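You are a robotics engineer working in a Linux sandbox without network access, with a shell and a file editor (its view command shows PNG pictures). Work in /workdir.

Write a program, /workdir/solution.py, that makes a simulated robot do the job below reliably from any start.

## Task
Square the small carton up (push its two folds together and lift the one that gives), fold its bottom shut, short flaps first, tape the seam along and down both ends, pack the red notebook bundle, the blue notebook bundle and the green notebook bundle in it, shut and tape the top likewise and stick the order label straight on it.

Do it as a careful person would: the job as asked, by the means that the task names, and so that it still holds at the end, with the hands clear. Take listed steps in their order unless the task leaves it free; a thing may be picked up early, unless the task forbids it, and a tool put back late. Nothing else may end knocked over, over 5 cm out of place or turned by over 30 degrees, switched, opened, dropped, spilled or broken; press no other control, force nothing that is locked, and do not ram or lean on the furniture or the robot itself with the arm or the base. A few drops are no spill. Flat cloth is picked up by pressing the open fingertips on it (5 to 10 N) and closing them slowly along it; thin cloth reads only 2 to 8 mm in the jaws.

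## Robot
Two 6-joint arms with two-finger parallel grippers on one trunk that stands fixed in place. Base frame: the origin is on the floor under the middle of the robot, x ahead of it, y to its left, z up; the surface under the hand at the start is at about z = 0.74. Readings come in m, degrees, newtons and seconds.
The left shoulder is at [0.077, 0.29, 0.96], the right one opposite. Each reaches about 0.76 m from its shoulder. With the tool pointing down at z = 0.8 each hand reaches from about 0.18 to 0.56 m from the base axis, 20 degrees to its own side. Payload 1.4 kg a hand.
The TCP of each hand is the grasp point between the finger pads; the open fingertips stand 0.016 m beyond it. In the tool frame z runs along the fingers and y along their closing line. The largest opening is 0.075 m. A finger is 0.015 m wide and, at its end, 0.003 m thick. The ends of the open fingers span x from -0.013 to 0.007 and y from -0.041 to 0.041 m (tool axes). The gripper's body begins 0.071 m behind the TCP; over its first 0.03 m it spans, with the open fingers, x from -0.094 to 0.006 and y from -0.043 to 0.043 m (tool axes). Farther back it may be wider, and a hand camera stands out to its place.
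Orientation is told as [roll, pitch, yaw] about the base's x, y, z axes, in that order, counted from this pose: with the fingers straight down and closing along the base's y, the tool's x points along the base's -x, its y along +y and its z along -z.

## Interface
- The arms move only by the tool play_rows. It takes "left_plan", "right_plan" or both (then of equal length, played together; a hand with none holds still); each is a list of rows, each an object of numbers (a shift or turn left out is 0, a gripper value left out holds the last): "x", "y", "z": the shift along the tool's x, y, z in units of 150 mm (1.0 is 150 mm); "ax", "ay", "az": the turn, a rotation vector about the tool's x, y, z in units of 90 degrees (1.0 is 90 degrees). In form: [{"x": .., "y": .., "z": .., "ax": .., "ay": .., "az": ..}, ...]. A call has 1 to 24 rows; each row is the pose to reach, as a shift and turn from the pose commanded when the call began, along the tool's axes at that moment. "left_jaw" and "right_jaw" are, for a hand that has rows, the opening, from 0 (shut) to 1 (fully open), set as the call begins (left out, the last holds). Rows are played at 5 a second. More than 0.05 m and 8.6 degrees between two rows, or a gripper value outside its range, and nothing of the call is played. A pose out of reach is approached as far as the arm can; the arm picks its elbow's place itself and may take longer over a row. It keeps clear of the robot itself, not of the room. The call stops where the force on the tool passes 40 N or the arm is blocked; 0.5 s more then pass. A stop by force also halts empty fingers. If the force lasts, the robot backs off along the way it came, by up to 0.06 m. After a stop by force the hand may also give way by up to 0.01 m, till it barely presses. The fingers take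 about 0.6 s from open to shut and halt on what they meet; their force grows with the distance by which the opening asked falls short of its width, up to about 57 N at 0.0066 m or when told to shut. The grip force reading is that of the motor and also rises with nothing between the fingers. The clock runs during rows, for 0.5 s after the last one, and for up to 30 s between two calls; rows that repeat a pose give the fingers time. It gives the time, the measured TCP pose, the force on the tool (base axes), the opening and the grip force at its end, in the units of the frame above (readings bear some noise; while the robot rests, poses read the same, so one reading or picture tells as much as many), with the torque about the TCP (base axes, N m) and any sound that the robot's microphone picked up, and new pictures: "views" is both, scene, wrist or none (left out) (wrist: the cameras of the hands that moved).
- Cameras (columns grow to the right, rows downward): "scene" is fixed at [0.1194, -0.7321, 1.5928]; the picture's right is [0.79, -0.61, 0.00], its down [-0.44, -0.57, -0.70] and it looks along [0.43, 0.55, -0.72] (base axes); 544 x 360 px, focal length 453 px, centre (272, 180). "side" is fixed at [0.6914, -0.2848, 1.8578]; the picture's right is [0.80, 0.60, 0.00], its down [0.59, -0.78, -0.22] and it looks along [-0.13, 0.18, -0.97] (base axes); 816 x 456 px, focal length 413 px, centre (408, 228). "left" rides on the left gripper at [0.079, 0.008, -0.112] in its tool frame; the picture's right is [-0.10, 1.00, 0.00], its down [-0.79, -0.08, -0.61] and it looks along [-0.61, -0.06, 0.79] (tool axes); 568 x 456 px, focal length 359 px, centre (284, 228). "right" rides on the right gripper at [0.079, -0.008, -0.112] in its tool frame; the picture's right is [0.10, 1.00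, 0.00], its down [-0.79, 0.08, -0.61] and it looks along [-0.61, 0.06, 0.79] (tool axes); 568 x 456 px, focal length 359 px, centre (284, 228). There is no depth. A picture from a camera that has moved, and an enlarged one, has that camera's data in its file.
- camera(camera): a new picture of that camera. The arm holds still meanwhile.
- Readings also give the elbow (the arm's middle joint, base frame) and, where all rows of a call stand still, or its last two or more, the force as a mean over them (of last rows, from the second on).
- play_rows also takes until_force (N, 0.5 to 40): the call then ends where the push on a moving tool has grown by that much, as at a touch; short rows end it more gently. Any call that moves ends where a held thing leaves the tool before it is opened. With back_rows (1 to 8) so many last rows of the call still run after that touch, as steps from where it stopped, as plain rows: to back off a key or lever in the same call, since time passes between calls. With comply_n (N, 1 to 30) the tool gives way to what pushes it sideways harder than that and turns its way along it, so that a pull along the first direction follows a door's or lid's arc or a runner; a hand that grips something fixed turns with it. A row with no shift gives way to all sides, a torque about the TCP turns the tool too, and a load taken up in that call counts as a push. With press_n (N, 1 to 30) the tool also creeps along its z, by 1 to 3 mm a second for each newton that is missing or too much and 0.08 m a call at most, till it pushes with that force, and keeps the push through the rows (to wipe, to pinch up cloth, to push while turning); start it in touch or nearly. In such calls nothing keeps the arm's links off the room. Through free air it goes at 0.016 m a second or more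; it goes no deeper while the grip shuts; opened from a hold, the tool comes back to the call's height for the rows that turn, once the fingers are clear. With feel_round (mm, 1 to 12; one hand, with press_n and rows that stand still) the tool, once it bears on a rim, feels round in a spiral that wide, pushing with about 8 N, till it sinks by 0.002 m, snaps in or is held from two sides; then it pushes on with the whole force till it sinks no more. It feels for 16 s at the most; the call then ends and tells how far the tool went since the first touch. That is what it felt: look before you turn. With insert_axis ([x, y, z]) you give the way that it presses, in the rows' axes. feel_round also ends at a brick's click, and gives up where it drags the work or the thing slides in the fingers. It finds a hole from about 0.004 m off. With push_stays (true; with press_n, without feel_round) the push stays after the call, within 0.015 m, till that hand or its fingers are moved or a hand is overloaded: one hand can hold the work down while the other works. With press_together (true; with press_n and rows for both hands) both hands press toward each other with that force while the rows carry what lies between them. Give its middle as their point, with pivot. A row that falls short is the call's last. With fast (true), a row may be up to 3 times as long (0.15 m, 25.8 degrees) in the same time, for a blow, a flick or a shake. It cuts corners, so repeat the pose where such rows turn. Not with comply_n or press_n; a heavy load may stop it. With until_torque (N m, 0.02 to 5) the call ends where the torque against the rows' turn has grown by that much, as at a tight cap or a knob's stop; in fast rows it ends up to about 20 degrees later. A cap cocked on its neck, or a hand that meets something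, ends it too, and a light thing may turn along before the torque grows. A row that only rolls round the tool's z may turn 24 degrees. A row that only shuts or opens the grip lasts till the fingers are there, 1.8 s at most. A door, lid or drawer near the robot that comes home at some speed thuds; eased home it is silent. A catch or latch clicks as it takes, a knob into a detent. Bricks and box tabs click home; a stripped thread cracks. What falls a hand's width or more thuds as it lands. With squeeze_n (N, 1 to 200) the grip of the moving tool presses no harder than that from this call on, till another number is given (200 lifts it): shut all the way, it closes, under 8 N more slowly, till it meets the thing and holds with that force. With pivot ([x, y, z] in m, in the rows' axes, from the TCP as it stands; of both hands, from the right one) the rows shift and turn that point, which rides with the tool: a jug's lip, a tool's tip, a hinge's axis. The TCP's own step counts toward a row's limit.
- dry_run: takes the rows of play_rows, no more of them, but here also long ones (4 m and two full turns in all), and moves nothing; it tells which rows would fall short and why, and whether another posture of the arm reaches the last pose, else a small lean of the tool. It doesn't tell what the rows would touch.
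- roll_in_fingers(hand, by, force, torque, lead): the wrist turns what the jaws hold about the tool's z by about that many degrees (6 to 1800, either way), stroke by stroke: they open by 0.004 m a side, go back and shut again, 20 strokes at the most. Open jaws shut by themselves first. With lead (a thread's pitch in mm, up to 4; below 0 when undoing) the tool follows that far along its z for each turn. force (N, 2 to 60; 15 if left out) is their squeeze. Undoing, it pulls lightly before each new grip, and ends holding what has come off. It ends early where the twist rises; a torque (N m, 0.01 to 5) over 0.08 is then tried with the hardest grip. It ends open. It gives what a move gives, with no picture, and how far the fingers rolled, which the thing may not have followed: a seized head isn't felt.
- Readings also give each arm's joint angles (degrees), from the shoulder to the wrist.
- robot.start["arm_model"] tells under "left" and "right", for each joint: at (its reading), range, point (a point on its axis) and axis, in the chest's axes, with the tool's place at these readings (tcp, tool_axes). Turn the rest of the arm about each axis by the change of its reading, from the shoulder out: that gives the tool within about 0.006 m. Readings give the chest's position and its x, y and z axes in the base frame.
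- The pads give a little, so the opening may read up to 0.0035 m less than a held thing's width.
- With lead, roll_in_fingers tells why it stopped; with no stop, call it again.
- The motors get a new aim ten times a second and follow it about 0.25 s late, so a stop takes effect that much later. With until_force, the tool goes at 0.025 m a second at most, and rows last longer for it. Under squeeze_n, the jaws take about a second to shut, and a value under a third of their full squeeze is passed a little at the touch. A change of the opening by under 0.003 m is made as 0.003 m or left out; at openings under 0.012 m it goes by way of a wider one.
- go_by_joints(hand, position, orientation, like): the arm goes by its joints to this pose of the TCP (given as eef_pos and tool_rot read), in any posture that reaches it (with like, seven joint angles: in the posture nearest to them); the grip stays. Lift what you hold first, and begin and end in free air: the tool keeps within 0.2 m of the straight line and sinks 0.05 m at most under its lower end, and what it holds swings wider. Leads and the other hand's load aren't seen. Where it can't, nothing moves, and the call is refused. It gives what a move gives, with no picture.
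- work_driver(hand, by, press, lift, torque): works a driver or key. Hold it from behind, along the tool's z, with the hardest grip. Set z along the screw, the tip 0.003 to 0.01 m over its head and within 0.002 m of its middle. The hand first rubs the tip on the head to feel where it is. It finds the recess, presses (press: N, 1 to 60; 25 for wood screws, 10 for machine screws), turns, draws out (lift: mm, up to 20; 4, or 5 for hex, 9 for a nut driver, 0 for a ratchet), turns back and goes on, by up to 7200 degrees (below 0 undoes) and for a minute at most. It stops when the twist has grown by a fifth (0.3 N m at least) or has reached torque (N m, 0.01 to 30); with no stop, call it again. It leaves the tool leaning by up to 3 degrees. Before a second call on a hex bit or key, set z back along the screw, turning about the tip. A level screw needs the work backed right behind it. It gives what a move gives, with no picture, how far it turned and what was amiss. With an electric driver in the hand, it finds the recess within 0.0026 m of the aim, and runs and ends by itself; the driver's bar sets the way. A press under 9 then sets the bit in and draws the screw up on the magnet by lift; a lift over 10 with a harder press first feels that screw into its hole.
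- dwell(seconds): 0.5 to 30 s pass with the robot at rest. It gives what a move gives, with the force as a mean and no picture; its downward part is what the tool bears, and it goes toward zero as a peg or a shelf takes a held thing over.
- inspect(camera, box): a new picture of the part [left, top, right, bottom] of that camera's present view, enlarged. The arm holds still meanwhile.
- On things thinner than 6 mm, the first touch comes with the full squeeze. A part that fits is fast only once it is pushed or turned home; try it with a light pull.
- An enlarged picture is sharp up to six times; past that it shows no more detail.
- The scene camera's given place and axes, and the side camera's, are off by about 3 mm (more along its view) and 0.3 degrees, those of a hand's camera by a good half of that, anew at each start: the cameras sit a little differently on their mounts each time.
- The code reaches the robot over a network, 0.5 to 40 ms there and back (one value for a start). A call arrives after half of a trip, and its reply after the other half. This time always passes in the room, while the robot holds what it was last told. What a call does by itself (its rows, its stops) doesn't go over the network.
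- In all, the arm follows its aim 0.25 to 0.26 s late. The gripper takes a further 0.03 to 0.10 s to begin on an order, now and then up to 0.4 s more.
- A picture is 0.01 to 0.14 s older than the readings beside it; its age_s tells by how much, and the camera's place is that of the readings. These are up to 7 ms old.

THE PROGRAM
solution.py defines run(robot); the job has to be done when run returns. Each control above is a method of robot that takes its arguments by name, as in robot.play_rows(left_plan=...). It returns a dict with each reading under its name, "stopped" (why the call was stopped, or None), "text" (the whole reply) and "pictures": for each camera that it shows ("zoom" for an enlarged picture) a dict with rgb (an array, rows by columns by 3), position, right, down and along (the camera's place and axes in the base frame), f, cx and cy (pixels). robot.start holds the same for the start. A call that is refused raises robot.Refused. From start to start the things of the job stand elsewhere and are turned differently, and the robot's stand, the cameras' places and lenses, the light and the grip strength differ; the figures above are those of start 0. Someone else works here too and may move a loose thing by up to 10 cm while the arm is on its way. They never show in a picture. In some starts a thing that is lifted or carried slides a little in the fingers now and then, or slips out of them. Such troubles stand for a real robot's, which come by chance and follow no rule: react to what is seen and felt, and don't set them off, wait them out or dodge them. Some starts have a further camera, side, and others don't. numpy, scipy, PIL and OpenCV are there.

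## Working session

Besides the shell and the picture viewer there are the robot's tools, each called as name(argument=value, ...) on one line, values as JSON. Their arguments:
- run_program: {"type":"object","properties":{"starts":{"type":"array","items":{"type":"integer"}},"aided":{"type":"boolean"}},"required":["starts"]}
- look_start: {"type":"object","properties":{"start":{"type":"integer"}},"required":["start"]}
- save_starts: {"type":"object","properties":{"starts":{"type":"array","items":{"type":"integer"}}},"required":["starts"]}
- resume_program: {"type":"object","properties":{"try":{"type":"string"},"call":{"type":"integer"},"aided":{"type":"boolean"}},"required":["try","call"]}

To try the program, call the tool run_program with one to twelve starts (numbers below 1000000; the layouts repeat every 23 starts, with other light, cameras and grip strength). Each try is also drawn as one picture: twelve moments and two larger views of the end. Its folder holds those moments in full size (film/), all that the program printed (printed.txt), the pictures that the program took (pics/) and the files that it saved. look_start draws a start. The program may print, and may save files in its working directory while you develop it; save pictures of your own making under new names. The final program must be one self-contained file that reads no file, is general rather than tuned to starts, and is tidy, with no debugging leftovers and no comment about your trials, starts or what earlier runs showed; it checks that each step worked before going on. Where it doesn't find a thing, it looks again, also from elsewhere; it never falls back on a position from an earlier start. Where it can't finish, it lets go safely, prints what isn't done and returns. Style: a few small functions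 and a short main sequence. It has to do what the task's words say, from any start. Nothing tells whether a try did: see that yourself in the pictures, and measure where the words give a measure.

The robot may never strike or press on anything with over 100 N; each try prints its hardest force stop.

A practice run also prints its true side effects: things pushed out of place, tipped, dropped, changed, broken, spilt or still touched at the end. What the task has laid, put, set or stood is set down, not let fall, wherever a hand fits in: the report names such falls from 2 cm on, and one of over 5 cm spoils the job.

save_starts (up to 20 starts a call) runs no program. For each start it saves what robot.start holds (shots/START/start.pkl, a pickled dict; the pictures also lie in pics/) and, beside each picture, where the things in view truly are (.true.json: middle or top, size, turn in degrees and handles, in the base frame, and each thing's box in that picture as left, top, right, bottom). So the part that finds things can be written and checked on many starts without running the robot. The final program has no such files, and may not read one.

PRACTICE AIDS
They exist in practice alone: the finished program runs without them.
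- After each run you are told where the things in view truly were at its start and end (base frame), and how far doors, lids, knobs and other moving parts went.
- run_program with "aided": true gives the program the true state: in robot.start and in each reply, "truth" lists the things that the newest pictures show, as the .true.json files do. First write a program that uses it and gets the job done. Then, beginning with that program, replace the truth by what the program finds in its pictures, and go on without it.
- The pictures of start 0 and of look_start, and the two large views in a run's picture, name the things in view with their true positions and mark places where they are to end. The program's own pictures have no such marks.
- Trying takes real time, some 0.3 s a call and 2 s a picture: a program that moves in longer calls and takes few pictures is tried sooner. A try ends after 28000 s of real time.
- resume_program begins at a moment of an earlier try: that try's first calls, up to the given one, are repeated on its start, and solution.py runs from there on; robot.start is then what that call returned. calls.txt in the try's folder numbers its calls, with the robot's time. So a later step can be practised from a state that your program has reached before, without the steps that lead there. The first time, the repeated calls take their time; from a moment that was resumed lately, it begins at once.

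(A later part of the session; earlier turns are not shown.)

```bash
cd /workdir && cat src/4_find.py src/5_stage.py
```

```text
# ---------------------------------------------------------------- finding things

SURE = 0.75


class Job:
    """The robot, and what is known of the table and the things on it."""

    def __init__(self, robot):
        self.hands = Hands(robot)
        self.eyes = Eyes(robot, self.hands)
        self.flat = self.carton = self.gun = self.gun_home = self.label = None
        self.bundles, self.skew = {}, 0.0
        self.near_edge = self.left_edge = None


def from_shoulder(arm, target, turn, reach, height):
    """A place at that reach from the shoulder and height over the table, turned aside from the way to the target."""
    way = heading(target - arm.points[0]) + turn
    return np.array([*arm.points[0][:2], TABLE]) + [reach * cos(way), reach * sin(way), height]


def look_down(job, name, target, turn=0, height=0.40):
    """A hand's view of a place on the table, from as steeply above as the arm can."""
    arm = job.hands[name]
    reach = np.clip(norm((target - arm.points[0])[:2]) - 0.17, 0.14, 0.34)
    return job.eyes.look(name, from_shoulder(arm, target, turn, reach, height), target)


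def fit_flat(views):
    guesses = block(np.arange(0.3, 0.71, 0.05), np.arange(-0.5, 0.11, 0.05), range(-60, 61, 20))
    return fit_shape(views, [view.shows(CARD) & ~view.shows(TAPE) for view in views],
                     lambda *place: [on_table(*place).at(FLAT_CARTON[-1])], guesses, (0.02, 0.02, 8))


def fit_bundle(view, colour):
    """A bundle, by the coloured patch on its band and the gaps between its notebooks; and how sure that is."""
    hue = BUNDLE_COLOURS[colour]
    strength = (view.tint * np.exp(-1j * np.radians(hue.hue))).real
    patch = across_rim(block((0.0062, 0.0168), (-0.0165, 0.0165), (0,)), (0.001, 0.0025))
    gaps = np.array([[(x, y + beside, 0), (x, y, 0)] for x in np.outer((-1, 1), np.arange(0.026, 0.06, 0.003)).ravel()
                     for y in (-0.009, 0.009) for beside in (-0.009, 0.009)])
    band = np.array([[(end * (0.021 - by), y, 0), (end * (0.021 + by), y, 0)]
                     for end in (-1, 1) for y in (-0.009, 0.009) for by in (0.0015, 0.004)])
    guesses = [(x - 0.0115 * cos(yaw), y - 0.0115 * sin(yaw), yaw)
               for x, y in blobs(view, view.shows(hue), BUNDLE_HEIGHT) for yaw in range(0, 360, 6)]

    def score(places):
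        return sum(share * contrast(view, image, pairs, places, BUNDLE_HEIGHT)
                   for share, image, pairs in ((0.5, strength, patch), (0.3, view.light, gaps), (0.2, view.light, band)))

    return climb(score, guesses or [ZERO], (0.002, 0.002, 2))


def fit_label(view):
    """The label, as a light oblong on its dark feeder; and how sure that is."""
    rim = across_rim(LABEL, (0.001, 0.003, 0.007))
    rim = rim[rim[:, 0, 0] > -0.02]
    guesses = block(np.arange(0.35, 0.9, 0.008), np.arange(-0.3, 0.45, 0.008), range(-60, 61, 8))
    guesses = guesses[np.argsort(contrast(view, view.light, rim[2::3], guesses, LABEL_HEIGHT))[-300:]]
    return climb(lambda places: contrast(view, view.light, rim, places, LABEL_HEIGHT), guesses, (0.003, 0.003, 3))


def fit_gun(view):
    """The tape gun, by its handle and its roll; and how sure that is."""
    def gun(*hub):
        return on_table(*hub, GUN_HEIGHT) @ Pose(-GUN_HUB)

    mask = view.shows(GUN)
    guesses = [(x, y, yaw) for x, y in blobs(view, ndimage.binary_erosion(mask, iterations=16), GUN_HEIGHT)
               for yaw in range(-120, 121, 15)]
    hub, sureness = fit_shape([view], [mask], lambda *hub: [gun(*hub).at(GUN_HANDLE), gun(*hub).at(GUN_ROLL)],
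                              guesses or [ZERO], (0.008, 0.008, 4))
    return np.r_[gun(*hub).p[:2], hub[2]], sureness


def seek(job, name, fit, guess, height, what, middle=ZERO):
    """Looks where a thing should be, and round about, till a view that is turned to it shows it well."""
    target, seen = np.array([*guess[:2], TABLE + height]), None
    round_about = [target + 0.12 * rot(Z, angle) @ X for angle in (180, 0, 90, -90)]
    for turn in (0, 0, 15, -15, 0, 20, -20, 0):
        place, sureness = fit(look_down(job, name, target, turn))
        thing = on_table(*place, height)
        if sureness > SURE:
            seen = thing
            if norm(thing.at(middle) - target) < 0.06:
                break
        moved = sureness > 0.6 and norm(thing.at(middle) - target) > 0.03
        target = thing.at(middle) if moved else round_about.pop(0) if round_about else target
    if seen is None:
        raise Failed(f"the {what} is not to be seen")
    return seen


def find_gun(job, guess):
    job.gun = seek(job, "right", fit_gun, guess, GUN_HEIGHT, "tape gun", GUN_MIDDLE)
    return job.gun


def find_label(job, guess):
    job.label = seek(job, "left", fit_label, guess, LABEL_HEIGHT, "order label")
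    return job.label


def find_bundle(job, colour, guess):
    job.bundles[colour] = seek(job, "left", lambda view: fit_bundle(view, colour), guess, BUNDLE_HEIGHT, colour + " bundle")
    return job.bundles[colour]


def table_edge(views, normal, places, stretch):
    """The table's edge, as the longest straight change of colour square to that direction."""
    line = TABLE * Z + places[:, None, None] * normal + stretch[:, None] * (X + Y - normal)
    changes = []
    for view in views:
        images = (np.where(ndimage.binary_dilation(view.shows(CARD)), np.nan, view.light), view.light, view.tint.real, view.tint.imag)
        inner, outer = (np.array([view.sample(image, line + side * 0.004 * (X - Y)) for image in images]) for side in (1, -1))
        changes.append(np.tanh(8 * abs(inner - outer)[1:].sum(0)) + 0 * inner[0])
    changes = np.hstack(changes)
    score = np.nansum(changes, 1) / (np.isfinite(changes).sum(1) + 30)
    return places[np.argmax(score)]


def circle_views(job, name, target):
    """Views of a target with the arm's joints in many different places."""
    stations = ((0, 0.20, 0.42, 0), (14, 0.30, 0.33, 60), (-18, 0.22, 0.44, 75), (-35, 0.33, 0.30, 20), (-30, 0.18, 0.30, -30),
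                (-20, 0.32, 0.41, -70), (10, 0.17, 0.33, -75), (16, 0.28, 0.28, -25), (-5, 0.15, 0.27, 35), (-38, 0.26, 0.46, 0))
    return [job.eyes.look(name, from_shoulder(job.hands[name], target, -SIDE[name] * turn, reach, height), target, SIDE[name] * roll)
            for turn, reach, height, roll in stations]


def survey(job):
    """Finds the errors of the arms and cameras, the edges of the table and all the things on it."""
    eyes = job.eyes
    flat, sureness = fit_flat([eyes.view(name, picture) for name, picture in eyes.robot.start["pictures"].items()])
    middle = on_table(*flat).p
    rest(job, "left")
    views = circle_views(job, "right", middle)
    rest(job, "right")
    views += eyes.enlarged(middle, 0.25) + circle_views(job, "left", middle)
    flat, miss = calibrate(eyes, views, flat)
    job.flat = on_table(*flat)
    views += [look_down(job, "left", np.array([x, y, TABLE + BUNDLE_HEIGHT]))
              for x, y in ((0.36, 0.02), (0.56, 0.05), (0.52, 0.27), (0.36, 0.27))]
    job.near_edge = table_edge(views, X, np.arange(0.19, 0.45, 0.002), np.arange(-0.6, 0.3, 0.01))
    job.left_edge = table_edge(views, Y, np.arange(0.24, 0.6, 0.002), np.arange(0.3, 0.8, 0.01))
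    for colour in BUNDLE_COLOURS:
        place, sureness = max((fit_bundle(view, colour) for view in views[-4:]), key=lambda found: found[1])
        job.bundles[colour] = on_table(*place, BUNDLE_HEIGHT) if sureness > SURE else find_bundle(job, colour, place)
    place, sureness = max(map(fit_label, views[-4:]), key=lambda found: found[1])
    job.label = on_table(*place, LABEL_HEIGHT) if sureness > SURE else find_label(job, place)
    rest(job, "left")
    job.gun_home = find_gun(job, job.flat.p + [0.06, -0.38, 0])


def rest(job, name):
    """Takes a hand up and aside."""
    job.hands.swing(name, Pose(np.array([0.33, 0.22 if name == "left" else -0.45, 1.03]), pointing(0, -20)))


# ---------------------------------------------------------------- picking and placing

WORK_ROOM = 0.125


def clearance(job, points, ignore=None):
    """How far points keep from the robot's stand and from the things beside the carton."""
    things = [(Pose(ZERO), ROBOT_STAND), (job.label, FEEDER), (job.gun, GUN_HANDLE), (job.gun, GUN_ROLL)]
    things += [(place, BUNDLE) for colour, place in job.bundles.items() if colour != ignore]
    return min(outside(place.local(points), corners).min() for place, corners in things)


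def awkwardness(job, name, aim):
    """How far an aim is out of reach or too near to things, in millimetres or degrees."""
    arm = job.hands[name]
    points = np.vstack([outline(part) for part in arm_parts(arm, arm.posture(aim), 0)[:-2]])
    return int(arm.strain(aim) + 1000 * max(0, 0.02 - clearance(job, points)))


def pick(job, name, aim, width, opening):
    """Comes down on a thing and grips it. False, with the hand up again, if nothing that wide is in the jaws."""
    hands, above = job.hands, aim.shifted(0.12 * Z)
    hands.swing(name, above, **{name + "_jaw": opening})
    for height in (0.05, 0):
        hands.go(**{name: aim.shifted(height * Z)})
        hands.settle(name)
    if abs(hands.grip(name, 0) - width) < 0.006:
        return True
    hands.grip(name, opening)
    hands.go(**{name: above})
    return False


def set_down(job, name, aim, opening):
    """Lowers what a hand holds till it stands, and lets go of it."""
    hands = job.hands
    hands.go(**{name: aim.shifted(0.012 * Z)})
    hands.settle(name)
    hands[name].carry()
    hands.go(**{name: aim.shifted(-0.002 * Z)}, step=0.005, wait=1)
    hands.grip(name, opening)
    hands.go(**{name: aim.shifted(0.12 * Z)})


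def gun_grip(back=0.195, lean=20, turn=0):
    """The fingertips' aim on the gun's handle, that far back from its roller."""
    return Pose(np.array([-back, 0.0435, 0]), pointing(0, -lean) @ rot(Z, turn)) @ Pose(FINGERTIP + 0.003 * Z)


def take_gun(job, grip):
    """Lifts the gun off the table."""
    arm = job.hands.right
    for _ in range(3):
        gun = find_gun(job, job.gun.at(GUN_MIDDLE))
        if pick(job, "right", gun @ grip, 0.021, WIDE):
            arm.carry(weight=4.0, weight_at=FINGERTIP + grip.local(GUN_MIDDLE))
            return job.hands.go(right=arm.aim.shifted(0.035 * Z))
    raise Failed("the tape gun could not be gripped")


def move_gun(job, goal):
    grip = min((gun_grip(*way) for way in ((0.195, 20), (0.195, 35), (0.22, 38), (0.25, 38))),
               key=lambda grip: max(8, *(job.hands.right.strain(gun @ grip) for gun in (job.gun, goal))))
    take_gun(job, grip)
    job.hands.go(right=(goal @ grip).shifted(0.035 * Z))
    set_down(job, "right", goal @ grip, WIDE)
    job.gun = goal


def gun_stand(job):
    """Where the gun is out of the way and can be gripped the way round that taping needs."""
    handle = np.array([max(0.28, job.near_edge - 0.04), -0.69, 0])
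    yaw = heading(handle - job.hands.right.points[0]) + 78
    return on_table(*handle[:2], yaw, GUN_HEIGHT) @ Pose(-GUN_HANDLE.mean(0))


def bundle_grip(bundle, lean=10):
    return bundle @ Pose(np.array([-0.012, 0, -0.010]), pointing(0, -lean)) @ Pose(FINGERTIP)


def take_bundle(job, colour):
    """Grips a bundle across its top, the way round that suits the arm."""
    arm = job.hands.left
    for _ in range(3):
        bundle = find_bundle(job, colour, job.bundles[colour].p)
        aim = min((bundle_grip(bundle @ Pose(ZERO, rot(Z, turn))) for turn in (0, 180)),
                  key=lambda aim: arm.strain(aim) + 0.02 * abs(arm.posture(aim)[5]))
        if pick(job, "left", aim, 0.0435, 0.07):
            return arm.carry(weight=3.5, weight_at=0.035 * Z)
    raise Failed(f"the {colour} bundle could not be gripped")


def free_place(job, colour):
    """A place for a bundle that is out of the way and easy to reach."""
    def crowding(place):
        points, reach = place.at(outline(BUNDLE)), norm((place.p - job.hands.left.points[0])[:2])
        margins = (points[:, 0].min() - job.near_edge + 0.03, min(job.left_edge + 0.02, 0.44) - points[:, 1].max(),
                   points[:, 1].min() - WORK_ROOM + 0.02, 0.5 - reach, reach - 0.24, clearance(job, points, colour) - 0.015)
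        return np.exp(-100 * np.array(margins)).sum()

    places = block(np.arange(0.3, 0.56, 0.015), np.arange(0.13, 0.4, 0.015), (0, -45, -85))
    return min((on_table(*place, BUNDLE_HEIGHT) for place in places), key=crowding)


def make_room(job):
    """Stands the bundles clear of where the carton is made up."""
    for colour in sorted(job.bundles, key=lambda colour: -job.bundles[colour].p[1]):
        if job.bundles[colour].at(BUNDLE)[:, 1].min() < WORK_ROOM:
            take_bundle(job, colour)
            job.bundles[colour] = free_place(job, colour)
            aim = bundle_grip(job.bundles[colour])
            job.hands.go(left=[job.hands.left.aim.shifted(0.12 * Z), aim.shifted(0.12 * Z)])
            set_down(job, "left", aim, 0.07)
```

```bash
cd /workdir && cat src/6_carton.py src/7_shut.py
```

```text
# ---------------------------------------------------------------- making up the carton

LYING = rot(Y, -90)
OPEN, SPRUNG, SHUT = (0, 0, 0, 0), (52, 90, 52, 90), (90, 90, 90, 90)


def carton_views(job, middle, names=SIDE):
    """Views of the carton from the given hands, each from its own side, and from the fixed cameras."""
    places = {"left": np.array([0.27, min(middle[1] + 0.3, 0.2), 1.17]), "right": np.array([0.24, middle[1] - 0.3, 1.17])}
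    return [job.eyes.look(name, places[name], middle) for name in names] + job.eyes.enlarged(middle, 0.24)


def find_carton(job, guess, upper, lower, lying=False, names=SIDE):
    """The carton's place on the table, near the guess, with its flaps folded in that far."""
    height = HALF_WIDTH if lying else HALF_HEIGHT + FLAP * cos(lower)

    def shape(x, y, yaw, skew):
        middle = on_table(x, y, yaw, height * cos(skew * lying)) @ Pose(ZERO, LYING if lying else np.eye(3))
        return middle.at(carton_plates(skew, upper, lower))

    views = carton_views(job, on_table(*guess.p[:2], 0, height).p, names)
    guesses = [*guess.p[:2], guess.yaw, 0] + block(*[(-0.08, -0.04, 0, 0.04, 0.08)] * 2, (-15, 0, 15), (0,))
    values, sureness = fit_shape(views, [view.shows(CARD) for view in views], shape, guesses, (0.01, 0.01, 4, 4))
    job.carton, job.skew = on_table(*values[:3]), values[3]
    return sureness


def squeezing(left, right, force, down=0.0):
    """Aims with which the two fingertips push toward each other."""
    line = unit(right.p - left.p)
    return left.pushing(force * line - down * Z), right.pushing(-force * line - down * Z)


def span(hands):
    return norm(hands.left.now.p - hands.right.now.p)


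def touch_folds(job, left, right, force, gap=0.004):
    """Brings both hands down on the table beside the flat carton and squeezes it.

    The gap between the right hand's fingers sets how high its leading fingertip meets the fold.
    """
    hands, along = job.hands, job.flat.R[:, 1]
    hands.swing("left", left.shifted(0.13 * Z), left_jaw=0)
    hands.swing("right", right.shifted(0.13 * Z), right_jaw=gap)
    hands.go(left.shifted(0.02 * Z), right.shifted(0.02 * Z))
    left, right = (aim.shifted(-0.003 * Z).pushing(-1.5 * Z) for aim in (left, right))
    hands.both([(left, right), (left.shifted(-0.015 * along), right.shifted(0.03 * along))], step=0.006)
    left, right = Pose(hands.left.now.p, left.R), Pose(hands.right.now.p, right.R)
    hands.go(*squeezing(left, right, force, down=1))
    return left, right


def leave_folds(job, left, right):
    job.hands.both([(left.shifted([0, 0.015, up]), right.shifted([0, -0.015, up])) for up in (0, 0.13)])


def find_flat(job):
    views = carton_views(job, job.flat.p)
    place, sureness = fit_flat(views)
    job.flat = on_table(*place)


def slide_flat(job, goal):
    """Slides the flat carton to the goal by its two folded edges."""
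    def easiest(name, x):
        aims = [Pose(job.flat.at([x, SIDE[name] * 0.207, 0]), pointing(-SIDE[name] * roll, pitch, job.flat.yaw / 2 + yaw))
                for roll, yaw, pitch in product((30, 20), (0, 20, -20), (0, -15, -30))]
        return min(((awkwardness(job, name, aim), aim) for aim in aims), key=lambda choice: choice[0])

    find_flat(job)
    choices = min(([easiest(name, x) for name in SIDE] for x in (-0.02, -0.09)), key=lambda pair: pair[0][0] + pair[1][0])
    left, right = touch_folds(job, choices[0][1], choices[1][1], 4)
    log('slide', span(job.hands), [c[0] for c in choices])
    left = goal @ Pose(job.flat.local(left.p), pointing(-30))
    right = goal @ Pose(job.flat.local(right.p), pointing(30))
    job.hands.go(*squeezing(left, right, 4), step=0.012)
    log('slid', span(job.hands))
    leave_folds(job, left, right)
    job.flat = goal


def open_up(job, gap):
    """Pushes the folds together and lifts the one that gives.

    Tells how much farther apart the fingertips are than the folds; nothing if the carton stayed flat.
    """
    hands, flat = job.hands, job.flat
    left, right = touch_folds(job, flat @ Pose(np.array([-0.015, 0.207, 0]), pointing(-32, 0, 15)),
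                              flat @ Pose(np.array([-0.015, -0.213, 0]), pointing(45, 0, -20)), 6, gap)
    shut = span(hands)
    for force, lift in ((8, 0.035), (12, 0.035), (16, 0.04), (12, 0.08)):
        hands.go(*squeezing(left, right.shifted(flat.R @ [0, 3.3 * lift ** 2, lift]), force), step=0.006)
        log(force, span(hands) - shut)
    if 0.008 < shut - span(hands) < 0.04:
        return shut - 0.382
    hands.go(*squeezing(left, right, 5), step=0.01)
    leave_folds(job, left, right)


def bend_past_square(job, place, slack):
    """Goes on pushing the folds together, on the way to that place, so that the carton springs back to square."""
    hands, height = job.hands, job.hands.left.aim.p[2] - TABLE

    def opened(where, angle, force, lift=0.0, roll=52):
        tipped = where @ Pose(np.array([-0.015, -0.11, height + lift]), rot(X, 0.75 * max(0, angle - 100)))
        left, right = tipped.at([(0, 0.22, 0), (0, -0.16 * cos(angle), 0.16 * sin(angle))])
        return squeezing(Pose(left, where.R @ pointing(-roll, 0, 15)),
                         Pose(right + slack * unit(right - left), where.R @ pointing(45, 0, -20)), force)

    start = job.flat @ Pose(0.08 * Y)
    hands.both([opened(start, 45, 8, roll=32), opened(start.toward(place, 0.3), 65, 5, 0.008, roll=32),
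                opened(place, 85, 3, 0.008), opened(place, 100, 2)], step=0.012)
    hands.both([opened(place, 120, 2), opened(place, 135, 2), opened(place, 135, 5)], step=0.01, wait=15)
    log('135')
    hands.both([opened(place, 120, 2), opened(place, 100, 1), opened(place, 85, 0)], step=0.01)
    log('85')
    hands.go(*(arm.aim @ Pose(-0.04 * Z) for arm in (hands.left, hands.right)), step=0.01)
    hands.go(hands.left.aim.shifted([0, 0.03, 0.2]), hands.right.aim.shifted([0, -0.03, 0.06]))


def roll_carton(job, edge, goal, axle, turn, pitches):
    """Holds the end walls between two fingertips and tips the carton about an edge, which goes to the goal meanwhile.

    axle: where the fingertips hold it, from the edge; pitches: those of the hands at the start and at the end.
    """
    hands = job.hands

    def held(t, force, gap=0.004, lift=0.0, down=0.0):
        base = edge.toward(goal, min(1, t / 0.7))
        middle = base @ Pose(rot(Y, turn * t) @ axle + lift * Z)
        pitch = np.interp(t, (0, 0.72), pitches)
        return squeezing(Pose(middle.at((HALF_LENGTH + gap) * Y), pointing(-35, pitch, base.yaw)),
                         Pose(middle.at((-HALF_LENGTH - gap) * Y), pointing(35, pitch, min(base.yaw, 10))), force, down)

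    for name, aim in zip(SIDE, held(0, 0, 0.07, 0.25 - axle[2])):
        hands.swing(name, aim, **{name + "_jaw": 0})
    hands.both([held(0, 0, 0.06, 0.04), held(0, 0, 0.025)])
    for name in SIDE:
        hands.settle(name)
    hands.both([held(0, 0), held(0, 5)], step=0.008)
    log('axle', span(hands))
    hands.both([held(t, 5, lift=0.01 + 0.02 * t) for t in np.linspace(0.05, 0.72, 8)], step=0.012)
    log('65')
    hands.both([held(t, 5, down=2) for t in np.linspace(0.72, 1, 6)], step=0.012)
    log('90')
    hands.both([held(1, 0), held(1, 0, 0.03)], step=0.008)
    hands.both([held(1, 0, 0.06, 0.03), held(1, 0, 0.07, 0.25 - (rot(Y, turn) @ axle)[2])])


def carry_by_flaps(job, height, goal):
    """Takes the carton by its two short flaps, whose tips are at that height, and sets it down square at the goal."""
    hands = job.hands

    def held(place, lift, skew=0.0):
        return [place @ Pose(np.array([0, side * (HALF_LENGTH - 0.004), height - 0.028 + lift]), pointing(0, -38, skew))
                for side in SIDE.values()]

    for name, aim in zip(SIDE, held(job.carton, 0.06, job.skew)):
        hands.swing(name, aim, **{name + "_jaw": 0.06})
    hands.go(*held(job.carton, 0, job.skew), step=0.015)
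    for name in SIDE:
        hands.settle(name)
    hands.go(*held(job.carton, 0, job.skew), left_jaw=0, right_jaw=0, wait=3)
    log('flaps', hands.left.width, hands.right.width)
    hands.both([held(job.carton, 0.012), held(goal, 0.012)], step=0.015)
    for name in SIDE:
        hands.settle(name)
    hands.go(*held(goal, -0.002), step=0.005)
    log('down')
    hands.go(*held(goal, -0.002), left_jaw=0.04, right_jaw=0.04, wait=2)
    hands.go(*held(goal, 0.06))


def work_place(job, x, y, yaw=0.0):
    """A place in front of the robot, moved ahead if the table begins far from it."""
    return on_table(x + max(0, job.near_edge - 0.335), y, yaw)


def turn_carton(job, top, goal, force):
    """Turns the carton to the goal by pushing on its walls, next to two opposite corners."""
    hands, start = job.hands, job.carton
    if goal.yaw > start.yaw:
        spot, outward, right = np.array([HALF_WIDTH + 0.009, 0.085, 0]), X, pointing(30, -25, -30)
    else:
        spot, outward, right = np.array([0.055, HALF_LENGTH + 0.004, 0]), Y, pointing(35, -5, 10)

    def pushing(t, force=0.0, gap=0.0, rise=0.0):
        place = start.toward(goal, t).shifted((top - 0.03 + rise) * Z)
        return [(place @ Pose(side * (spot + gap * outward), push=-side * force * outward))._replace(R=R)
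                for side, R in ((1, pointing(-25, -12, place.yaw)), (-1, right))]

    for name, aim in zip(SIDE, pushing(0, 0, 0.035, 0.11)):
        hands.swing(name, aim, **{name + "_jaw": 0})
    hands.go(*pushing(0, 0, 0.025))
    hands.both([pushing(t, force) for t in np.linspace(0, 1, 9)], step=0.01)
    log('turned')
    hands.both([pushing(1, 0, 0.025), pushing(1, 0, 0.035, 0.11)])


def square_up(job):
    place = work_place(job, 0.385, -0.22)
    gun_first = job.flat.p[1] > place.p[1] - 0.03
    if gun_first:
        move_gun(job, gun_stand(job))
    slide_flat(job, place)
    if not gun_first:
        move_gun(job, gun_stand(job))
    mark('slid')
    open_flat(job)


def open_flat(job):
    place = work_place(job, 0.43, -0.24)
    for gap in (0.008, 0.005, 0.009, 0.0065, 0):
        find_flat(job)
        slack = open_up(job, gap)
        if slack is not None:
            bend_past_square(job, place, slack)
            if find_carton(job, place, OPEN, 0, lying=True) > SURE:
                return
    raise Failed("the carton would not open")


def stand_upside_down(job):
    place = work_place(job, 0.385, -0.12)
    roll_carton(job, job.carton @ Pose((HALF_HEIGHT + FLAP) * X), place @ Pose(-HALF_WIDTH * X), np.array([-0.17, 0, 0.092]), 90, (-68, 4))
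    find_carton(job, place, OPEN, 0)


# ---------------------------------------------------------------- shutting the flaps

SHORT_HINGE, LONG_HINGE = 0.107, 0.08


def from_end(side, tilt, twist=0):
    """The axes of a hand that reaches in over an end of the carton, with its jaws closing across the seam."""
    return rot(Y, twist) @ axes(-cos(tilt) * Z - side * sin(tilt) * Y, side * Y)


def on_flap(hinge, outward, angle, R, force, reach=0.06):
    """The aim that pushes on the outside of a flap, which is folded in by that angle."""
    face = sin(angle) * Z + cos(angle) * outward
    return Pose(hinge + reach * (cos(angle) * Z - sin(angle) * outward) + 0.005 * face, R, -force * face)


def fold_short_flaps(job, lid, fold):
    def folded(angle, force):
        return [lid @ on_flap(side * SHORT_HINGE * Y - 0.004 * Z, side * Y, angle, from_end(side, 45), force)
                for side in SIDE.values()]

    for name, aim in zip(SIDE, folded(-40, 0)):
        job.hands.swing(name, aim.shifted(0.05 * Z), **{name + "_jaw": 0})
    job.hands.both([folded(-20, 0), folded(0, 0)] + [folded(angle, 2) for angle in np.linspace(10, fold, 8)], step=0.01)
    log('short')
    job.hands.go(*(aim.shifted(0.1 * Z) for aim in folded(80, 0)))


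def straddling(lid, side, twist, opening, inward, beside=0.012, height=0.0, force=0.0, tilt=55):
    """The aim at which one finger is on a short flap, beside the back flap, and the other finger behind the back flap."""
    finger = np.array([0.078 - beside, side * (SHORT_HINGE - inward), height])
    return lid @ Pose(finger + rot(Y, twist) @ X * opening / 2, from_end(side, tilt, twist), -force * Z)


def trap_short_flaps(job, lid):
    """Holds the short flaps down and tips the back flap over them; the left hand keeps it there."""
    hands = job.hands

    def both_ends(*way, tilts=(55, 55)):
        return [straddling(lid, side, *way, tilt=tilt) for side, tilt in zip(SIDE.values(), tilts)]

    hands.go(*both_ends(-25, WIDE, 0.045, 0.03, 0.085, tilts=(45, 45)), left_jaw=WIDE, right_jaw=WIDE, wait=1)
    hands.both([both_ends(-25, WIDE, 0.04, 0.02, 0.05), both_ends(-25, WIDE, 0.045, 0.02, -0.003, 4),
                both_ends(-35, WIDE, 0.045, 0.014, 0, 4)], step=0.012)
    log('down')
    for twist, opening, inward, tilt in ((-40, 0.05, 0.04, 57), (-50, 0.03, 0.035, 62), (-55, 0.012, 0.025, 72)):
        hands.go(*both_ends(twist, opening, inward, 0.008, 0, 3, tilts=(tilt, 55)), step=0.005, left_jaw=opening, right_jaw=opening)
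    hands.go(straddling(lid, 1, -55, 0.004, 0.025, 0.008, 0.003, 4, 72), straddling(lid, -1, -50, 0.03, 0.035, force=2),
             left_jaw=0, right_jaw=0.03, wait=1)
    log('pinch', hands.left.width)
    hands.go(right=straddling(lid, -1, -45, 0.03, -0.04), step=0.015)


def fold_long_flaps(job, lid):
    """Folds down the front flap and then the back flap; the left hand ends with one finger on each."""
    hands, pinch = job.hands, job.hands.left.aim

    def front(x, z, ahead=0.0, down=0.0, y=0.02):
        return pinch.pushing(-ahead * lid.R[:, 0]), lid @ Pose(np.array([x, y, z]), from_end(-1, 25, -35), ahead * X - down * Z)

    def back(angle, force, reach=0.07):
        return lid @ on_flap(LONG_HINGE * X + 0.075 * Y, X, angle, from_end(1, 56), force, reach).shifted(-WIDE / 2 * X)

    hands.go(right=[front(-0.11, 0.065, y=-0.15)[1], front(-0.11, 0.065)[1]], right_jaw=0)
    hands.both([front(-0.07, 0.067, 2), front(-0.035, 0.065, 3, 2), front(-0.005, 0.048, 2.5, 3),
                front(-0.008, 0.025, 1, 4), front(-0.02, 0, 0, 10)], step=0.01)
    log('front')
    hands.go(left=straddling(lid, 1, -50, 0.03, 0.025, force=2, tilt=72), left_jaw=0.03, wait=1)
    hands.go(left=straddling(lid, 1, -45, 0.03, -0.04, tilt=72), step=0.015)
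    log('out')
    hands.go(left=[back(0, 0, 0.06).shifted(lid.R @ by) for by in ((0, 0.07, 0.03), (0, 0, 0.005))], left_jaw=WIDE)
    hands.go(left=[back(angle, 4) for angle in (20, 35, 50, 65)] + [back(78, 4, 0.06), back(90, 12, 0.055)], step=0.01)
    log('shut')
    hands.go(right=[front(-0.03, 0.04)[1], front(-0.06, 0.06, y=-0.12)[1]])
    hands.go(left=[back(90, 0, 0.055).shifted(up * Z) for up in (0, 0.08)])
```

```bash
cd /workdir && cat src/8_tape.py src/9_pack.py; cat dev/b.py dev/harness.py
```

```text
# ---------------------------------------------------------------- taping

ROLLER = 0.0125
END = HALF_LENGTH + ROLLER
TAPING_YAW = 47
TAPING_GRIP = gun_grip(0.19, 20, 180)


def rolling(lid, along, height, lean, ahead=0.0, down=0.0):
    """The aim that has the gun's roller in line with the seam and its handle leaning ahead."""
    gun = axes(-X, -cos(lean) * Z - sin(lean) * Y)
    return lid @ Pose(np.array([0, along, height]), gun @ TAPING_GRIP.R, ahead * Y - down * Z)


def beside_carton(lid):
    return rolling(lid, -0.15, 0.04, 0).shifted([-0.03, -0.1, 0])


def astride_seam(lid, down, height=0.006):
    """The aim at which the left hand has one finger on each long flap."""
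    return lid @ Pose(np.array([0, 0.03, height]), from_end(1, 32), -down * Z)


def beside_seam(lid, down, height=0.004):
    return lid @ Pose(np.array([0.06, 0.05, height]), pointing(-45, -30, -77), -down * Z)


def bring_gun(job, lid):
    hands = job.hands
    take_gun(job, TAPING_GRIP)
    hands.go(right=hands.right.aim.shifted(0.15 * Z))
    hands.right.carry(FINGERTIP + TAPING_GRIP.local(GUN_ROLLER), 4.0, FINGERTIP + TAPING_GRIP.local(GUN_MIDDLE))
    hands.swing("right", beside_carton(lid))


def tape_first_end(job, lid):
    """Holds the flaps down and rolls tape up the far end and onto the seam. Tells where the lid then is."""
    hands = job.hands
    hands.swing("left", astride_seam(lid, 0, 0.085), left_jaw=0.066)
    hands.settle("left")
    hands.go(left=[astride_seam(lid, 0, 0.045), astride_seam(lid, 5, 0.015), astride_seam(lid, 17)], step=0.01)
    hands.go(right=rolling(lid, -END - 0.02, -0.058, 2))
    hands.settle("right")
    for height in (-0.058, -0.035, -0.012):
        hands.go(right=rolling(lid, -END, height, 2, 5), step=0.008)
        gunrep('wall', lid)
        lid = lid @ Pose(max(0, lid.local(hands.right.now.p)[1] + END) * Y)
    hands.go(right=[rolling(lid, -END, -0.008, 2), rolling(lid, -END, 0.022, 5), rolling(lid, -0.105, 0.022, 8),
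                    rolling(lid, -0.1, ROLLER, 8, 0, 6), rolling(lid, -0.055, ROLLER, 2, 0, 6)], step=0.008)
    gunrep('top', lid)
    return lid


def tape_seam_and_second_end(job, lid):
    """Steadies the carton beside the seam, rolls on along it and down the near end, and cuts the tape."""
    hands = job.hands
    hands.go(left=[astride_seam(lid, 0), astride_seam(lid, 0, 0.03)])
    hands.go(left=beside_seam(lid, 0, 0.03), left_jaw=0)
    hands.go(left=[beside_seam(lid, 0), beside_seam(lid, 16)], step=0.01)
    hands.go(right=[rolling(lid, 0.04, ROLLER, 15, 0, 6), rolling(lid, 0.095, ROLLER, 50, 0, 5)], step=0.012)
    gunrep('far', lid)
    hands.go(right=[rolling(lid, 0.105, ROLLER, 55), rolling(lid, END + 0.008, 0.012, 58), rolling(lid, END + 0.006, -0.022, 58)], step=0.006)
    gunrep('edge', lid)
    for height in (-0.022, -0.04, -0.06):
        hands.go(right=rolling(lid, END, height, 58, -5), step=0.008)
        gunrep('wall', lid)
        lid = lid @ Pose(min(0, lid.local(hands.right.now.p)[1] - END) * Y)
    hands.go(right=[rolling(lid, END, -0.06, 58), rolling(lid, END + 0.015, -0.08, 50), rolling(lid, END + 0.095, -0.08, 35)], step=0.01)
    gunrep('cut', lid)
    hands.go(right=[rolling(lid, END + 0.05, 0.04, 25), rolling(lid, 0.05, 0.06, 10), beside_carton(lid)])
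    hands.go(left=[beside_seam(lid, 0), beside_seam(lid, 0, 0.08)])


def lay_gun_down(job):
    hands, aim = job.hands, job.gun @ TAPING_GRIP
    hands.right.carry(FINGERTIP, hands.right.weight, hands.right.weight_at)
    hands.swing("right", aim.shifted(0.18 * Z))
    set_down(job, "right", aim, WIDE)


# ---------------------------------------------------------------- packing

def stand_upright(job):
    """Tips the carton toward the robot, twice."""
    place = work_place(job, 0.44, -0.2)
    roll_carton(job, job.carton @ Pose(-HALF_WIDTH * X), place @ Pose((HALF_HEIGHT + FLAP) * X), np.array([0.126, 0, 0.144]), -90, (0, -55))
    find_carton(job, place, SHUT, 0, lying=True)
    place = work_place(job, 0.40, -0.16)
    roll_carton(job, job.carton @ Pose(-HALF_HEIGHT * X), place @ Pose(HALF_WIDTH * X), np.array([0.093, 0, 0.097]), -90, (0, -55))
    find_carton(job, place, OPEN, 90)


def pack(job, colour, slot):
    """Stands a bundle across the carton, that far from its middle."""
    hands = job.hands

    def inside(along, lift):
        return bundle_grip(job.carton @ Pose(np.array([0, along, BUNDLE_HEIGHT + 0.008 + lift])))

    take_bundle(job, colour)
    hands.go(left=hands.left.aim.shifted(0.22 * Z))
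    hands.swing("left", inside(0.03, 0.215))
    hands.settle("left")
    log('over')
    hands.go(left=[inside(0.03, 0.14), inside(slot, 0.11)], step=0.015)
    hands.settle("left")
    set_down(job, "left", inside(slot, 0), 0.052)
    log('in')
    hands.go(left=inside(0.03, 0.17))
    del job.bundles[colour]
"""b.py [run mark] < body : writes the dev solution.py and runs the kinematic stand-in (env START, V, NOFAKE)"""
import sys,glob,pickle,os,subprocess
res=None; st=os.environ.get('START','2')
if len(sys.argv)>1:
    d=glob.glob('/workdir/runs/'+sys.argv[1]+('*' if '_' not in sys.argv[1] else ''))[0]; st=d.split('start')[1]; res=d+'/state_%s.pkl'%(sys.argv[2] if len(sys.argv)>2 else 'end')
    t=pickle.load(open(res,'rb'))[0]; L=[l.split() for l in open(d+'/calls.txt') if l[0].isdigit()]
    print('resume',os.path.basename(d),[l[0] for l in L if float(l[1])<=t+.15][-1])
src=''.join(open(f).read() for f in sorted(glob.glob('/workdir/src/*.py')))
open('/workdir/solution.py','w').write(src+open('/workdir/dev/harness.py').read()+'RESUME = %r\n'%res+sys.stdin.read())
if not os.environ.get('NOFAKE'): subprocess.run(['python3','/workdir/dev/fake2.py',str(int(st)%23)])

# ======== dev harness ========
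import pickle, glob, os, sys, traceback
np.set_printoptions(precision=3, suppress=True, linewidth=170)
class Tap:
    """passes calls on, keeps the last reply and the truth"""
    def __init__(s, robot): s.r = robot; s.start = robot.start; s.Refused = robot.Refused; s.last = robot.start; s.truth = {}; s.eat(robot.start)
    def eat(s, r):
        s.last = r; s.fresh = r.get('truth') or []; s.time = r.get('time', vars(s).get('time', 0))
        for t in s.fresh: s.truth[t['name']] = t
        for k in r:
            if 'reach' in k or 'leant' in k or (k == 'heard' and set(str(r[k])) - set('rip, ')) or 'stopped in' in k: print('  NOTE %.0f' % s.time, k, str(r[k])[:110])
    def __getattr__(s, k):
        def call(**kw): r = getattr(s.r, k)(**kw); s.eat(r); return r
        return call
    def __reduce__(s): return (str, ('robot',))
def hinges(T): return ' '.join(''.join(w[0] if w != 'back' else 'k' for w in t['name'].split()[2:]) + '=%d' % t['now'] for t in sorted(T, key=lambda t: t['name']) if 'now' in t and abs(t['now']) > 2.9 and 'right wall' not in t['name'] and 'back wall' not in t['name'])
def tr(name): return TAP.truth.get(name)
def true_carton():
    T = {t['name']: t for t in TAP.fresh}
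    for a, b in (('small carton left wall', 'small carton right wall'), ('small carton', 'small carton back wall')):
        if a in T and b in T: return (np.array(T[a]['centre']) + T[b]['centre']) / 2
def now(tag='', hands=''):
    t = next((t for t in TAP.fresh if t['name'] == 'small carton'), None)
    print(tag, hinges(TAP.fresh), true_carton(), t and (t['yaw'] + 90, t['tilt']), *['%s %s e%s F%s' % (h[0], JOB.hands[h].now.p, ((JOB.hands[h].now.p - JOB.hands[h].aim.p) * 1e3).round(), JOB.hands[h].force.round()) for h in SIDE if h[0] in hands])
def snap(P, rad=.2, cam='side'):
    v = JOB.eyes.view(cam, JOB.eyes.fixed[cam]); m, k = v.pixels(np.array(P)), v.f * rad / norm(P - v.pose.p)
    TAP.inspect(camera=cam, box=np.clip([m - k, m + k], 0, v.light.shape[::-1]).astype(int).ravel().tolist())
def run(robot):
    global TAP, JOB
    TAP = Tap(robot)
    if RESUME:
        JOB = loadjob(RESUME); JOB.hands.robot = JOB.eyes.robot = TAP
    else: JOB = Job(TAP)
    try: body(JOB)
    except Failed as e: print('FAILED', e, [f.name for f in traceback.extract_tb(e.__traceback__)][2:])
    mark('end')
def freeze(o):
    if isinstance(o, Pose): return {'__c': 'Pose', 'v': tuple(o)}
    if isinstance(o, Tap): return None
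    if type(o).__name__ in ('Job', 'Hands', 'Eyes', 'Arm', 'View'): return {'__c': type(o).__name__, 'v': {k: freeze(v) for k, v in vars(o).items() if not (k == 'hands' and type(o).__name__ == 'Eyes')}}
    if isinstance(o, dict): return {k: freeze(v) for k, v in o.items()}
    return type(o)(map(freeze, o)) if type(o) in (list, tuple) else o
def thaw(o):
    if isinstance(o, dict) and '__c' in o:
        if o['__c'] == 'Pose': return Pose(*o['v'])
        x = object.__new__(globals()[o['__c']]); vars(x).update(thaw(o['v'])); return x
    if isinstance(o, dict): return {k: thaw(v) for k, v in o.items()}
    return type(o)(map(thaw, o)) if type(o) in (list, tuple) else o
def mark(name):
    if type(TAP.r).__name__ != 'Fake': pickle.dump((TAP.time, freeze(JOB)), open('state_%s.pkl' % name, 'wb'))
def loadjob(f):
    job = thaw(pickle.load(open(f, 'rb'))[1]); job.eyes.hands = job.hands; return job
# --
def log(*a): now(' '.join('%.4g' % x if isinstance(x, float) else str(x) for x in a), os.environ.get('HANDS', 'lr'))
def spy(name, tell):
    f = globals()[name]
    def g(*a, **k): r = f(*a, **k); print(' ', name, '%.0fs' % TAP.time, *tell(r, *a)); return r
    globals()[name] = g
Arm.adrift = False
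def pp(P): return '(%.3f %.3f %.1f)' % (*P.p[:2], P.yaw)
spy('seek', lambda r, *a: (a[5], pp(r)))
spy('fit_flat', lambda r, *a: r)
spy('calibrate', lambda r, *a: r)
spy('find_carton', lambda r, *a: (pp(JOB.carton), 'skew %.1f sure %.2f' % (JOB.skew, r), 'true', true_carton(), [t['yaw'] + 90 for t in TAP.fresh if t['name'] == 'small carton'], hinges(TAP.fresh)))
def obstacles(job): return {k: v for k, v in dict(feeder=(job.label, FEEDER), gun=(job.gun, GUN_ROLL), **{c: (p, BUNDLE) for c, p in job.bundles.items()}).items() if v[0] is not None}
def true_gun(G):
    t = tr('red tape gun')
    def mk(x): return Pose(G.p + x[:3], rot(x[3:], 57.3) @ G.R)
    def res(x):
        P = mk(x); a = P.R[:, 0]
        return np.r_[(P.at([-.137, .06, 0]) - t['centre']) * 1e3, (P.at([-.23, .0435, 0]) - t['handles'][0]) * 1e3, np.degrees(np.arccos(P.R[2, 2])) - t['tilt'], 57 * (a[1] * cos(t['yaw']) - a[0] * sin(t['yaw'])), x[3:] * 30]
    return mk(least_squares(res, np.zeros(6)).x)
def gunrep(tag, lid, pic=False):
    arm = JOB.hands.right; G = arm.now._replace(R=arm.now.R @ gun_grip(.19, 20, 180).R.T)
    if pic: snap(G.p, .12, pic)
    T = true_gun(G @ Pose(-GUN_ROLLER)) @ Pose(GUN_ROLLER) if any(t['name'] == 'red tape gun' for t in TAP.fresh) else G; c = true_carton()
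    print(tag, 'aim', (lid.local(arm.aim.p) * 1e3).round(), 'read', (lid.local(G.p) * 1e3).round(), 'true', (lid.local(T.p) * 1e3).round(), 'n', (T.R[:, 2] @ lid.R).round(2), 'lean %.0f' % np.degrees(np.arctan2(T.R[2, 1], -T.R[2, 0])), 'c', c is not None and (lid.local(c) * 1e3).round(), hinges(TAP.fresh), JOB.hands.heard); JOB.hands.heard = ''
```

resume_program(try="064_start5", call=267, aided=true)

```text
start 5: the program ran to its end; ended at 668 s after 182 calls; force stops 0; side effects: none; picture: runs/065_start5/film.png
truly, at the start (base frame, m): small carton middle [0.47, -0.159, 0.742], turned -86.0 degrees; notebook bundle middle [0.351, 0.031, 0.786], turned 10.0 degrees; small carton inside top [0.421, -0.162, 0.823], turned -86.0 degrees; notebook bundle middle [0.39, 0.181, 0.786], turned -175.0 degrees; notebook bundle middle [0.502, 0.194, 0.786], turned -68.0 degrees; order label middle [0.552, 0.049, 0.815], turned -72.0 degrees; small carton left bottom flap middle [0.376, -0.135, 0.748], turned to 0.0 degrees (shut 90.0, open 0.0); small carton front bottom flap middle [0.374, -0.166, 0.742], turned to 0.0 degrees (shut 90.0, open 0.0); small carton left wall middle [0.468, -0.129, 0.748], turned to 2.0 degrees (shut 90.0, open 0.0); small carton back bottom flap middle [0.385, -0.325, 0.751], turned to 0.0 degrees (shut 90.0, open 0.0); small carton right bottom flap middle [0.391, -0.355, 0.745], turned to -0.0 degrees (shut 90.0, open 0.0); small carton left top flap middle [0.56, -0.122, 0.748], turned to 0.0 degrees (shut 90.0, open 0.0); small carton back wall middle [0.482, -0.318, 0.751], turned to 178.0 degrees (shut 90.0, open 0.0); small carton front top flap middle [0.566, -0.152, 0.742], turned to 0.0 degrees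 (shut 90.0, open 0.0); small carton right wall middle [0.484, -0.348, 0.745], turned to 2.0 degrees (shut 90.0, open 0.0); label feeder middle [0.576, 0.057, 0.777], turned -72.0 degrees
truly, at the end (base frame, m): small carton middle [0.46, -0.042, 0.797], turned -91.0 degrees; notebook bundle middle [0.379, -0.101, 0.794], turned 88.0 degrees; notebook bundle middle [0.374, -0.04, 0.79], turned -89.0 degrees; notebook bundle middle [0.377, 0.016, 0.794], turned -91.0 degrees; order label middle [0.552, 0.049, 0.815], turned -72.0 degrees; small carton left top flap middle [0.381, 0.07, 0.89], turned to 1.1 degrees (shut 90.0, open 0.0); small carton back top flap middle [0.297, -0.041, 0.894], turned to 0.4 degrees (shut 90.0, open 0.0); small carton right top flap middle [0.377, -0.154, 0.89], turned to -1.4 degrees (shut 90.0, open 0.0); small carton front top flap middle [0.46, -0.042, 0.894], turned to 1.0 degrees (shut 90.0, open 0.0); small carton left wall middle [0.381, 0.071, 0.797], turned to 89.2 degrees (shut 90.0, open 0.0); small carton back wall middle [0.297, -0.041, 0.797], turned to 90.8 degrees (shut 90.0, open 0.0); small carton right wall middle [0.376, -0.153, 0.797], turned to 89.2 degrees (shut 90.0, open 0.0); small carton left bottom flap middle [0.38, 0.03, 0.746], turned to 89.8 degrees (shut 90.0, open 0.0); small carton back bottom flap middle [0.337, -0.041, 0.742], turned to 90.1 degrees (shut 90.0, open 0.0); small carton right bottom flap middle [0.377, -0.112, 0.746], turned to 89.9 degrees (shut 90.0, open 0.0); small carton front bottom flap middle [0.42, -0.041, 0.742], turned to 90.1 degrees (shut 90.0, open 0.0)
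truly, parts that move: small carton left bottom flap turns from 90 (shut) to 0 (open) degrees: 0 at the start, 0 to 90 on the way, 89.8 at the end; small carton front bottom flap turns from 90 (shut) to 0 (open) degrees: 0 at the start, 0 to 90.3 on the way, 90.1 at the end; small carton left wall turns from 90 (shut) to 0 (open) degrees: 2 at the start, 2 to 89.2 on the way, 89.2 at the end; small carton back bottom flap turns from 90 (shut) to 0 (open) degrees: 0 at the start, 0 to 90.3 on the way, 90.1 at the end; small carton right bottom flap turns from 90 (shut) to 0 (open) degrees: -0 at the start, -0 to 90 on the way, 89.9 at the end; small carton left top flap turns from 90 (shut) to 0 (open) degrees: 0 at the start, 0 to 2.3 on the way, 1.1 at the end; small carton back wall turns from 90 (shut) to 0 (open) degrees: 178 at the start, 90.8 to 178 on the way, 90.8 at the end; small carton front top flap turns from 90 (shut) to 0 (open) degrees: 0 at the start, 0 to 1.3 on the way, 1 at the end
0.824] [-1.0] kbf=90 fbf=90 lbf=89 lw=89 rbf=89
axle 0.2453 kbf=90 lbf=89 lw=89 rbf=89 [ 0.437 -0.212  0.824] (-1.0, 0) l [ 0.475 -0.08   0.834] e[ 1.  8. -3.] F[-2. 11.  2.] r [ 0.47  -0.325  0.835] e[ 0. -2. -2.] F[ 5. -9.  0.]
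65 kbf=90 fbf=90 lbf=89 lw=89 rbf=89 [ 0.435 -0.166  0.839] (1.0, 88) l [ 0.43  -0.04   0.872] e[ -5.   3. -18.] F[ 4.  4. -3.] r [ 0.434 -0.277  0.887] e[-1.  1. -2.] F[ 5. -7. -1.]
90 kbf=90 fbf=90 lbf=89 lw=89 rbf=89 [ 0.395 -0.164  0.797] (-3.0, 90) l [ 0.391 -0.043  0.831] e[ 5. -0. -2.] F[1. 6. 3.] r [ 0.385 -0.278  0.831] e[-2. -0. -2.] F[ 1. -4.  4.]
  find_carton 527s (0.393 -0.163 -3.2) skew 2.2 sure 0.90 true [ 0.395 -0.164  0.797] [-3.0] kbf=90 lbf=89 lw=89 rbf=89
flaps 0.0025 0.0025 kbf=90 lbf=89 lw=89 rbf=89 [ 0.395 -0.165  0.797] (-2.0, 90) l [ 0.398 -0.049  0.904] e[-1.  4. -3.] F[-3.  4. -0.] r [ 0.384 -0.274  0.904] e[-2. -2. -3.] F[ 1.  0. -0.]
down kbf=90 lbf=89 lw=89 rbf=89 [ 0.375 -0.035  0.799] (0.0, 91) l [0.371 0.079 0.905] e[1. 5. 0.] F[0. 1. 1.] r [ 0.37  -0.146  0.905] e[-0. -1.  0.] F[-3. -1.  6.]
  find_carton 559s (0.376 -0.035 -1.0) skew 2.0 sure 0.88 true [ 0.377 -0.036  0.797] [0.0] kbf=90 fbf=90 lbf=89 lw=89
  seek 565s red bundle (0.507 0.313 -179.9)
over kbf=90 fbf=90 lbf=89 lw=89 [ 0.377 -0.036  0.797] (0.0, 90) l [ 0.366 -0.004  1.031] e[-1.  1. -1.] F[ 4. -4.  0.] r [ 0.331 -0.452  1.028] e[ 1. -2. -2.] F[-1.  2.  1.]
in kbf=90 fbf=90 lw=89 rbf=89 [ 0.379 -0.041  0.797] (-1.0, 90) l [ 0.368 -0.092  0.934] e[ 2. -2. -4.] F[-3.  2. -2.] r [ 0.331 -0.452  1.028] e[ 1. -2. -2.] F[-1.  1.  2.]
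  seek 599s blue bundle (0.392 0.185 -85.1)
over kbf=90 fbf=90 lbf=89 lw=89 [ 0.379 -0.041  0.797] (-1.0, 90) l [ 0.368 -0.005  1.031] e[ 1. -1. -1.] F[-6.  6. -6.] r [ 0.331 -0.452  1.028] e[ 1. -2. -2.] F[0. 0. 1.]
in kbf=90 fbf=90 lbf=89 lw=89 [ 0.379 -0.041  0.797] (-1.0, 90) l [ 0.366 -0.034  0.937] e[-1.  1. -1.] F[ 2. -2. -1.] r [ 0.331 -0.452  1.028] e[ 1. -2. -2.] F[-0.  0.  2.]
  seek 634s green bundle (0.506 0.200 21.3)
over kbf=90 fbf=90 lbf=89 lw=89 rbf=89 [ 0.379 -0.041  0.797] (-1.0, 90) l [ 0.367 -0.004  1.034] e[0. 1. 2.] F[-2.  1. -3.] r [ 0.331 -0.452  1.028] e[ 1. -2. -2.] F[-1.  1.  0.]
in kbf=90 fbf=90 lbf=89 lw=89 rbf=89 [ 0.379 -0.041  0.797] (-1.0, 90) l [0.368 0.022 0.932] e[ 0.  2. -5.] F[-6.  5. -4.] r [ 0.331 -0.452  1.028] e[ 1. -2. -2.] F[-0.  1.  1.]
  find_carton 668s (0.378 -0.040 -2.3) skew 2.5 sure 0.69 true [ 0.379 -0.041  0.797] [-1.0] kbf=90 fbf=90 lbf=89 lw=89 rbf=89
```

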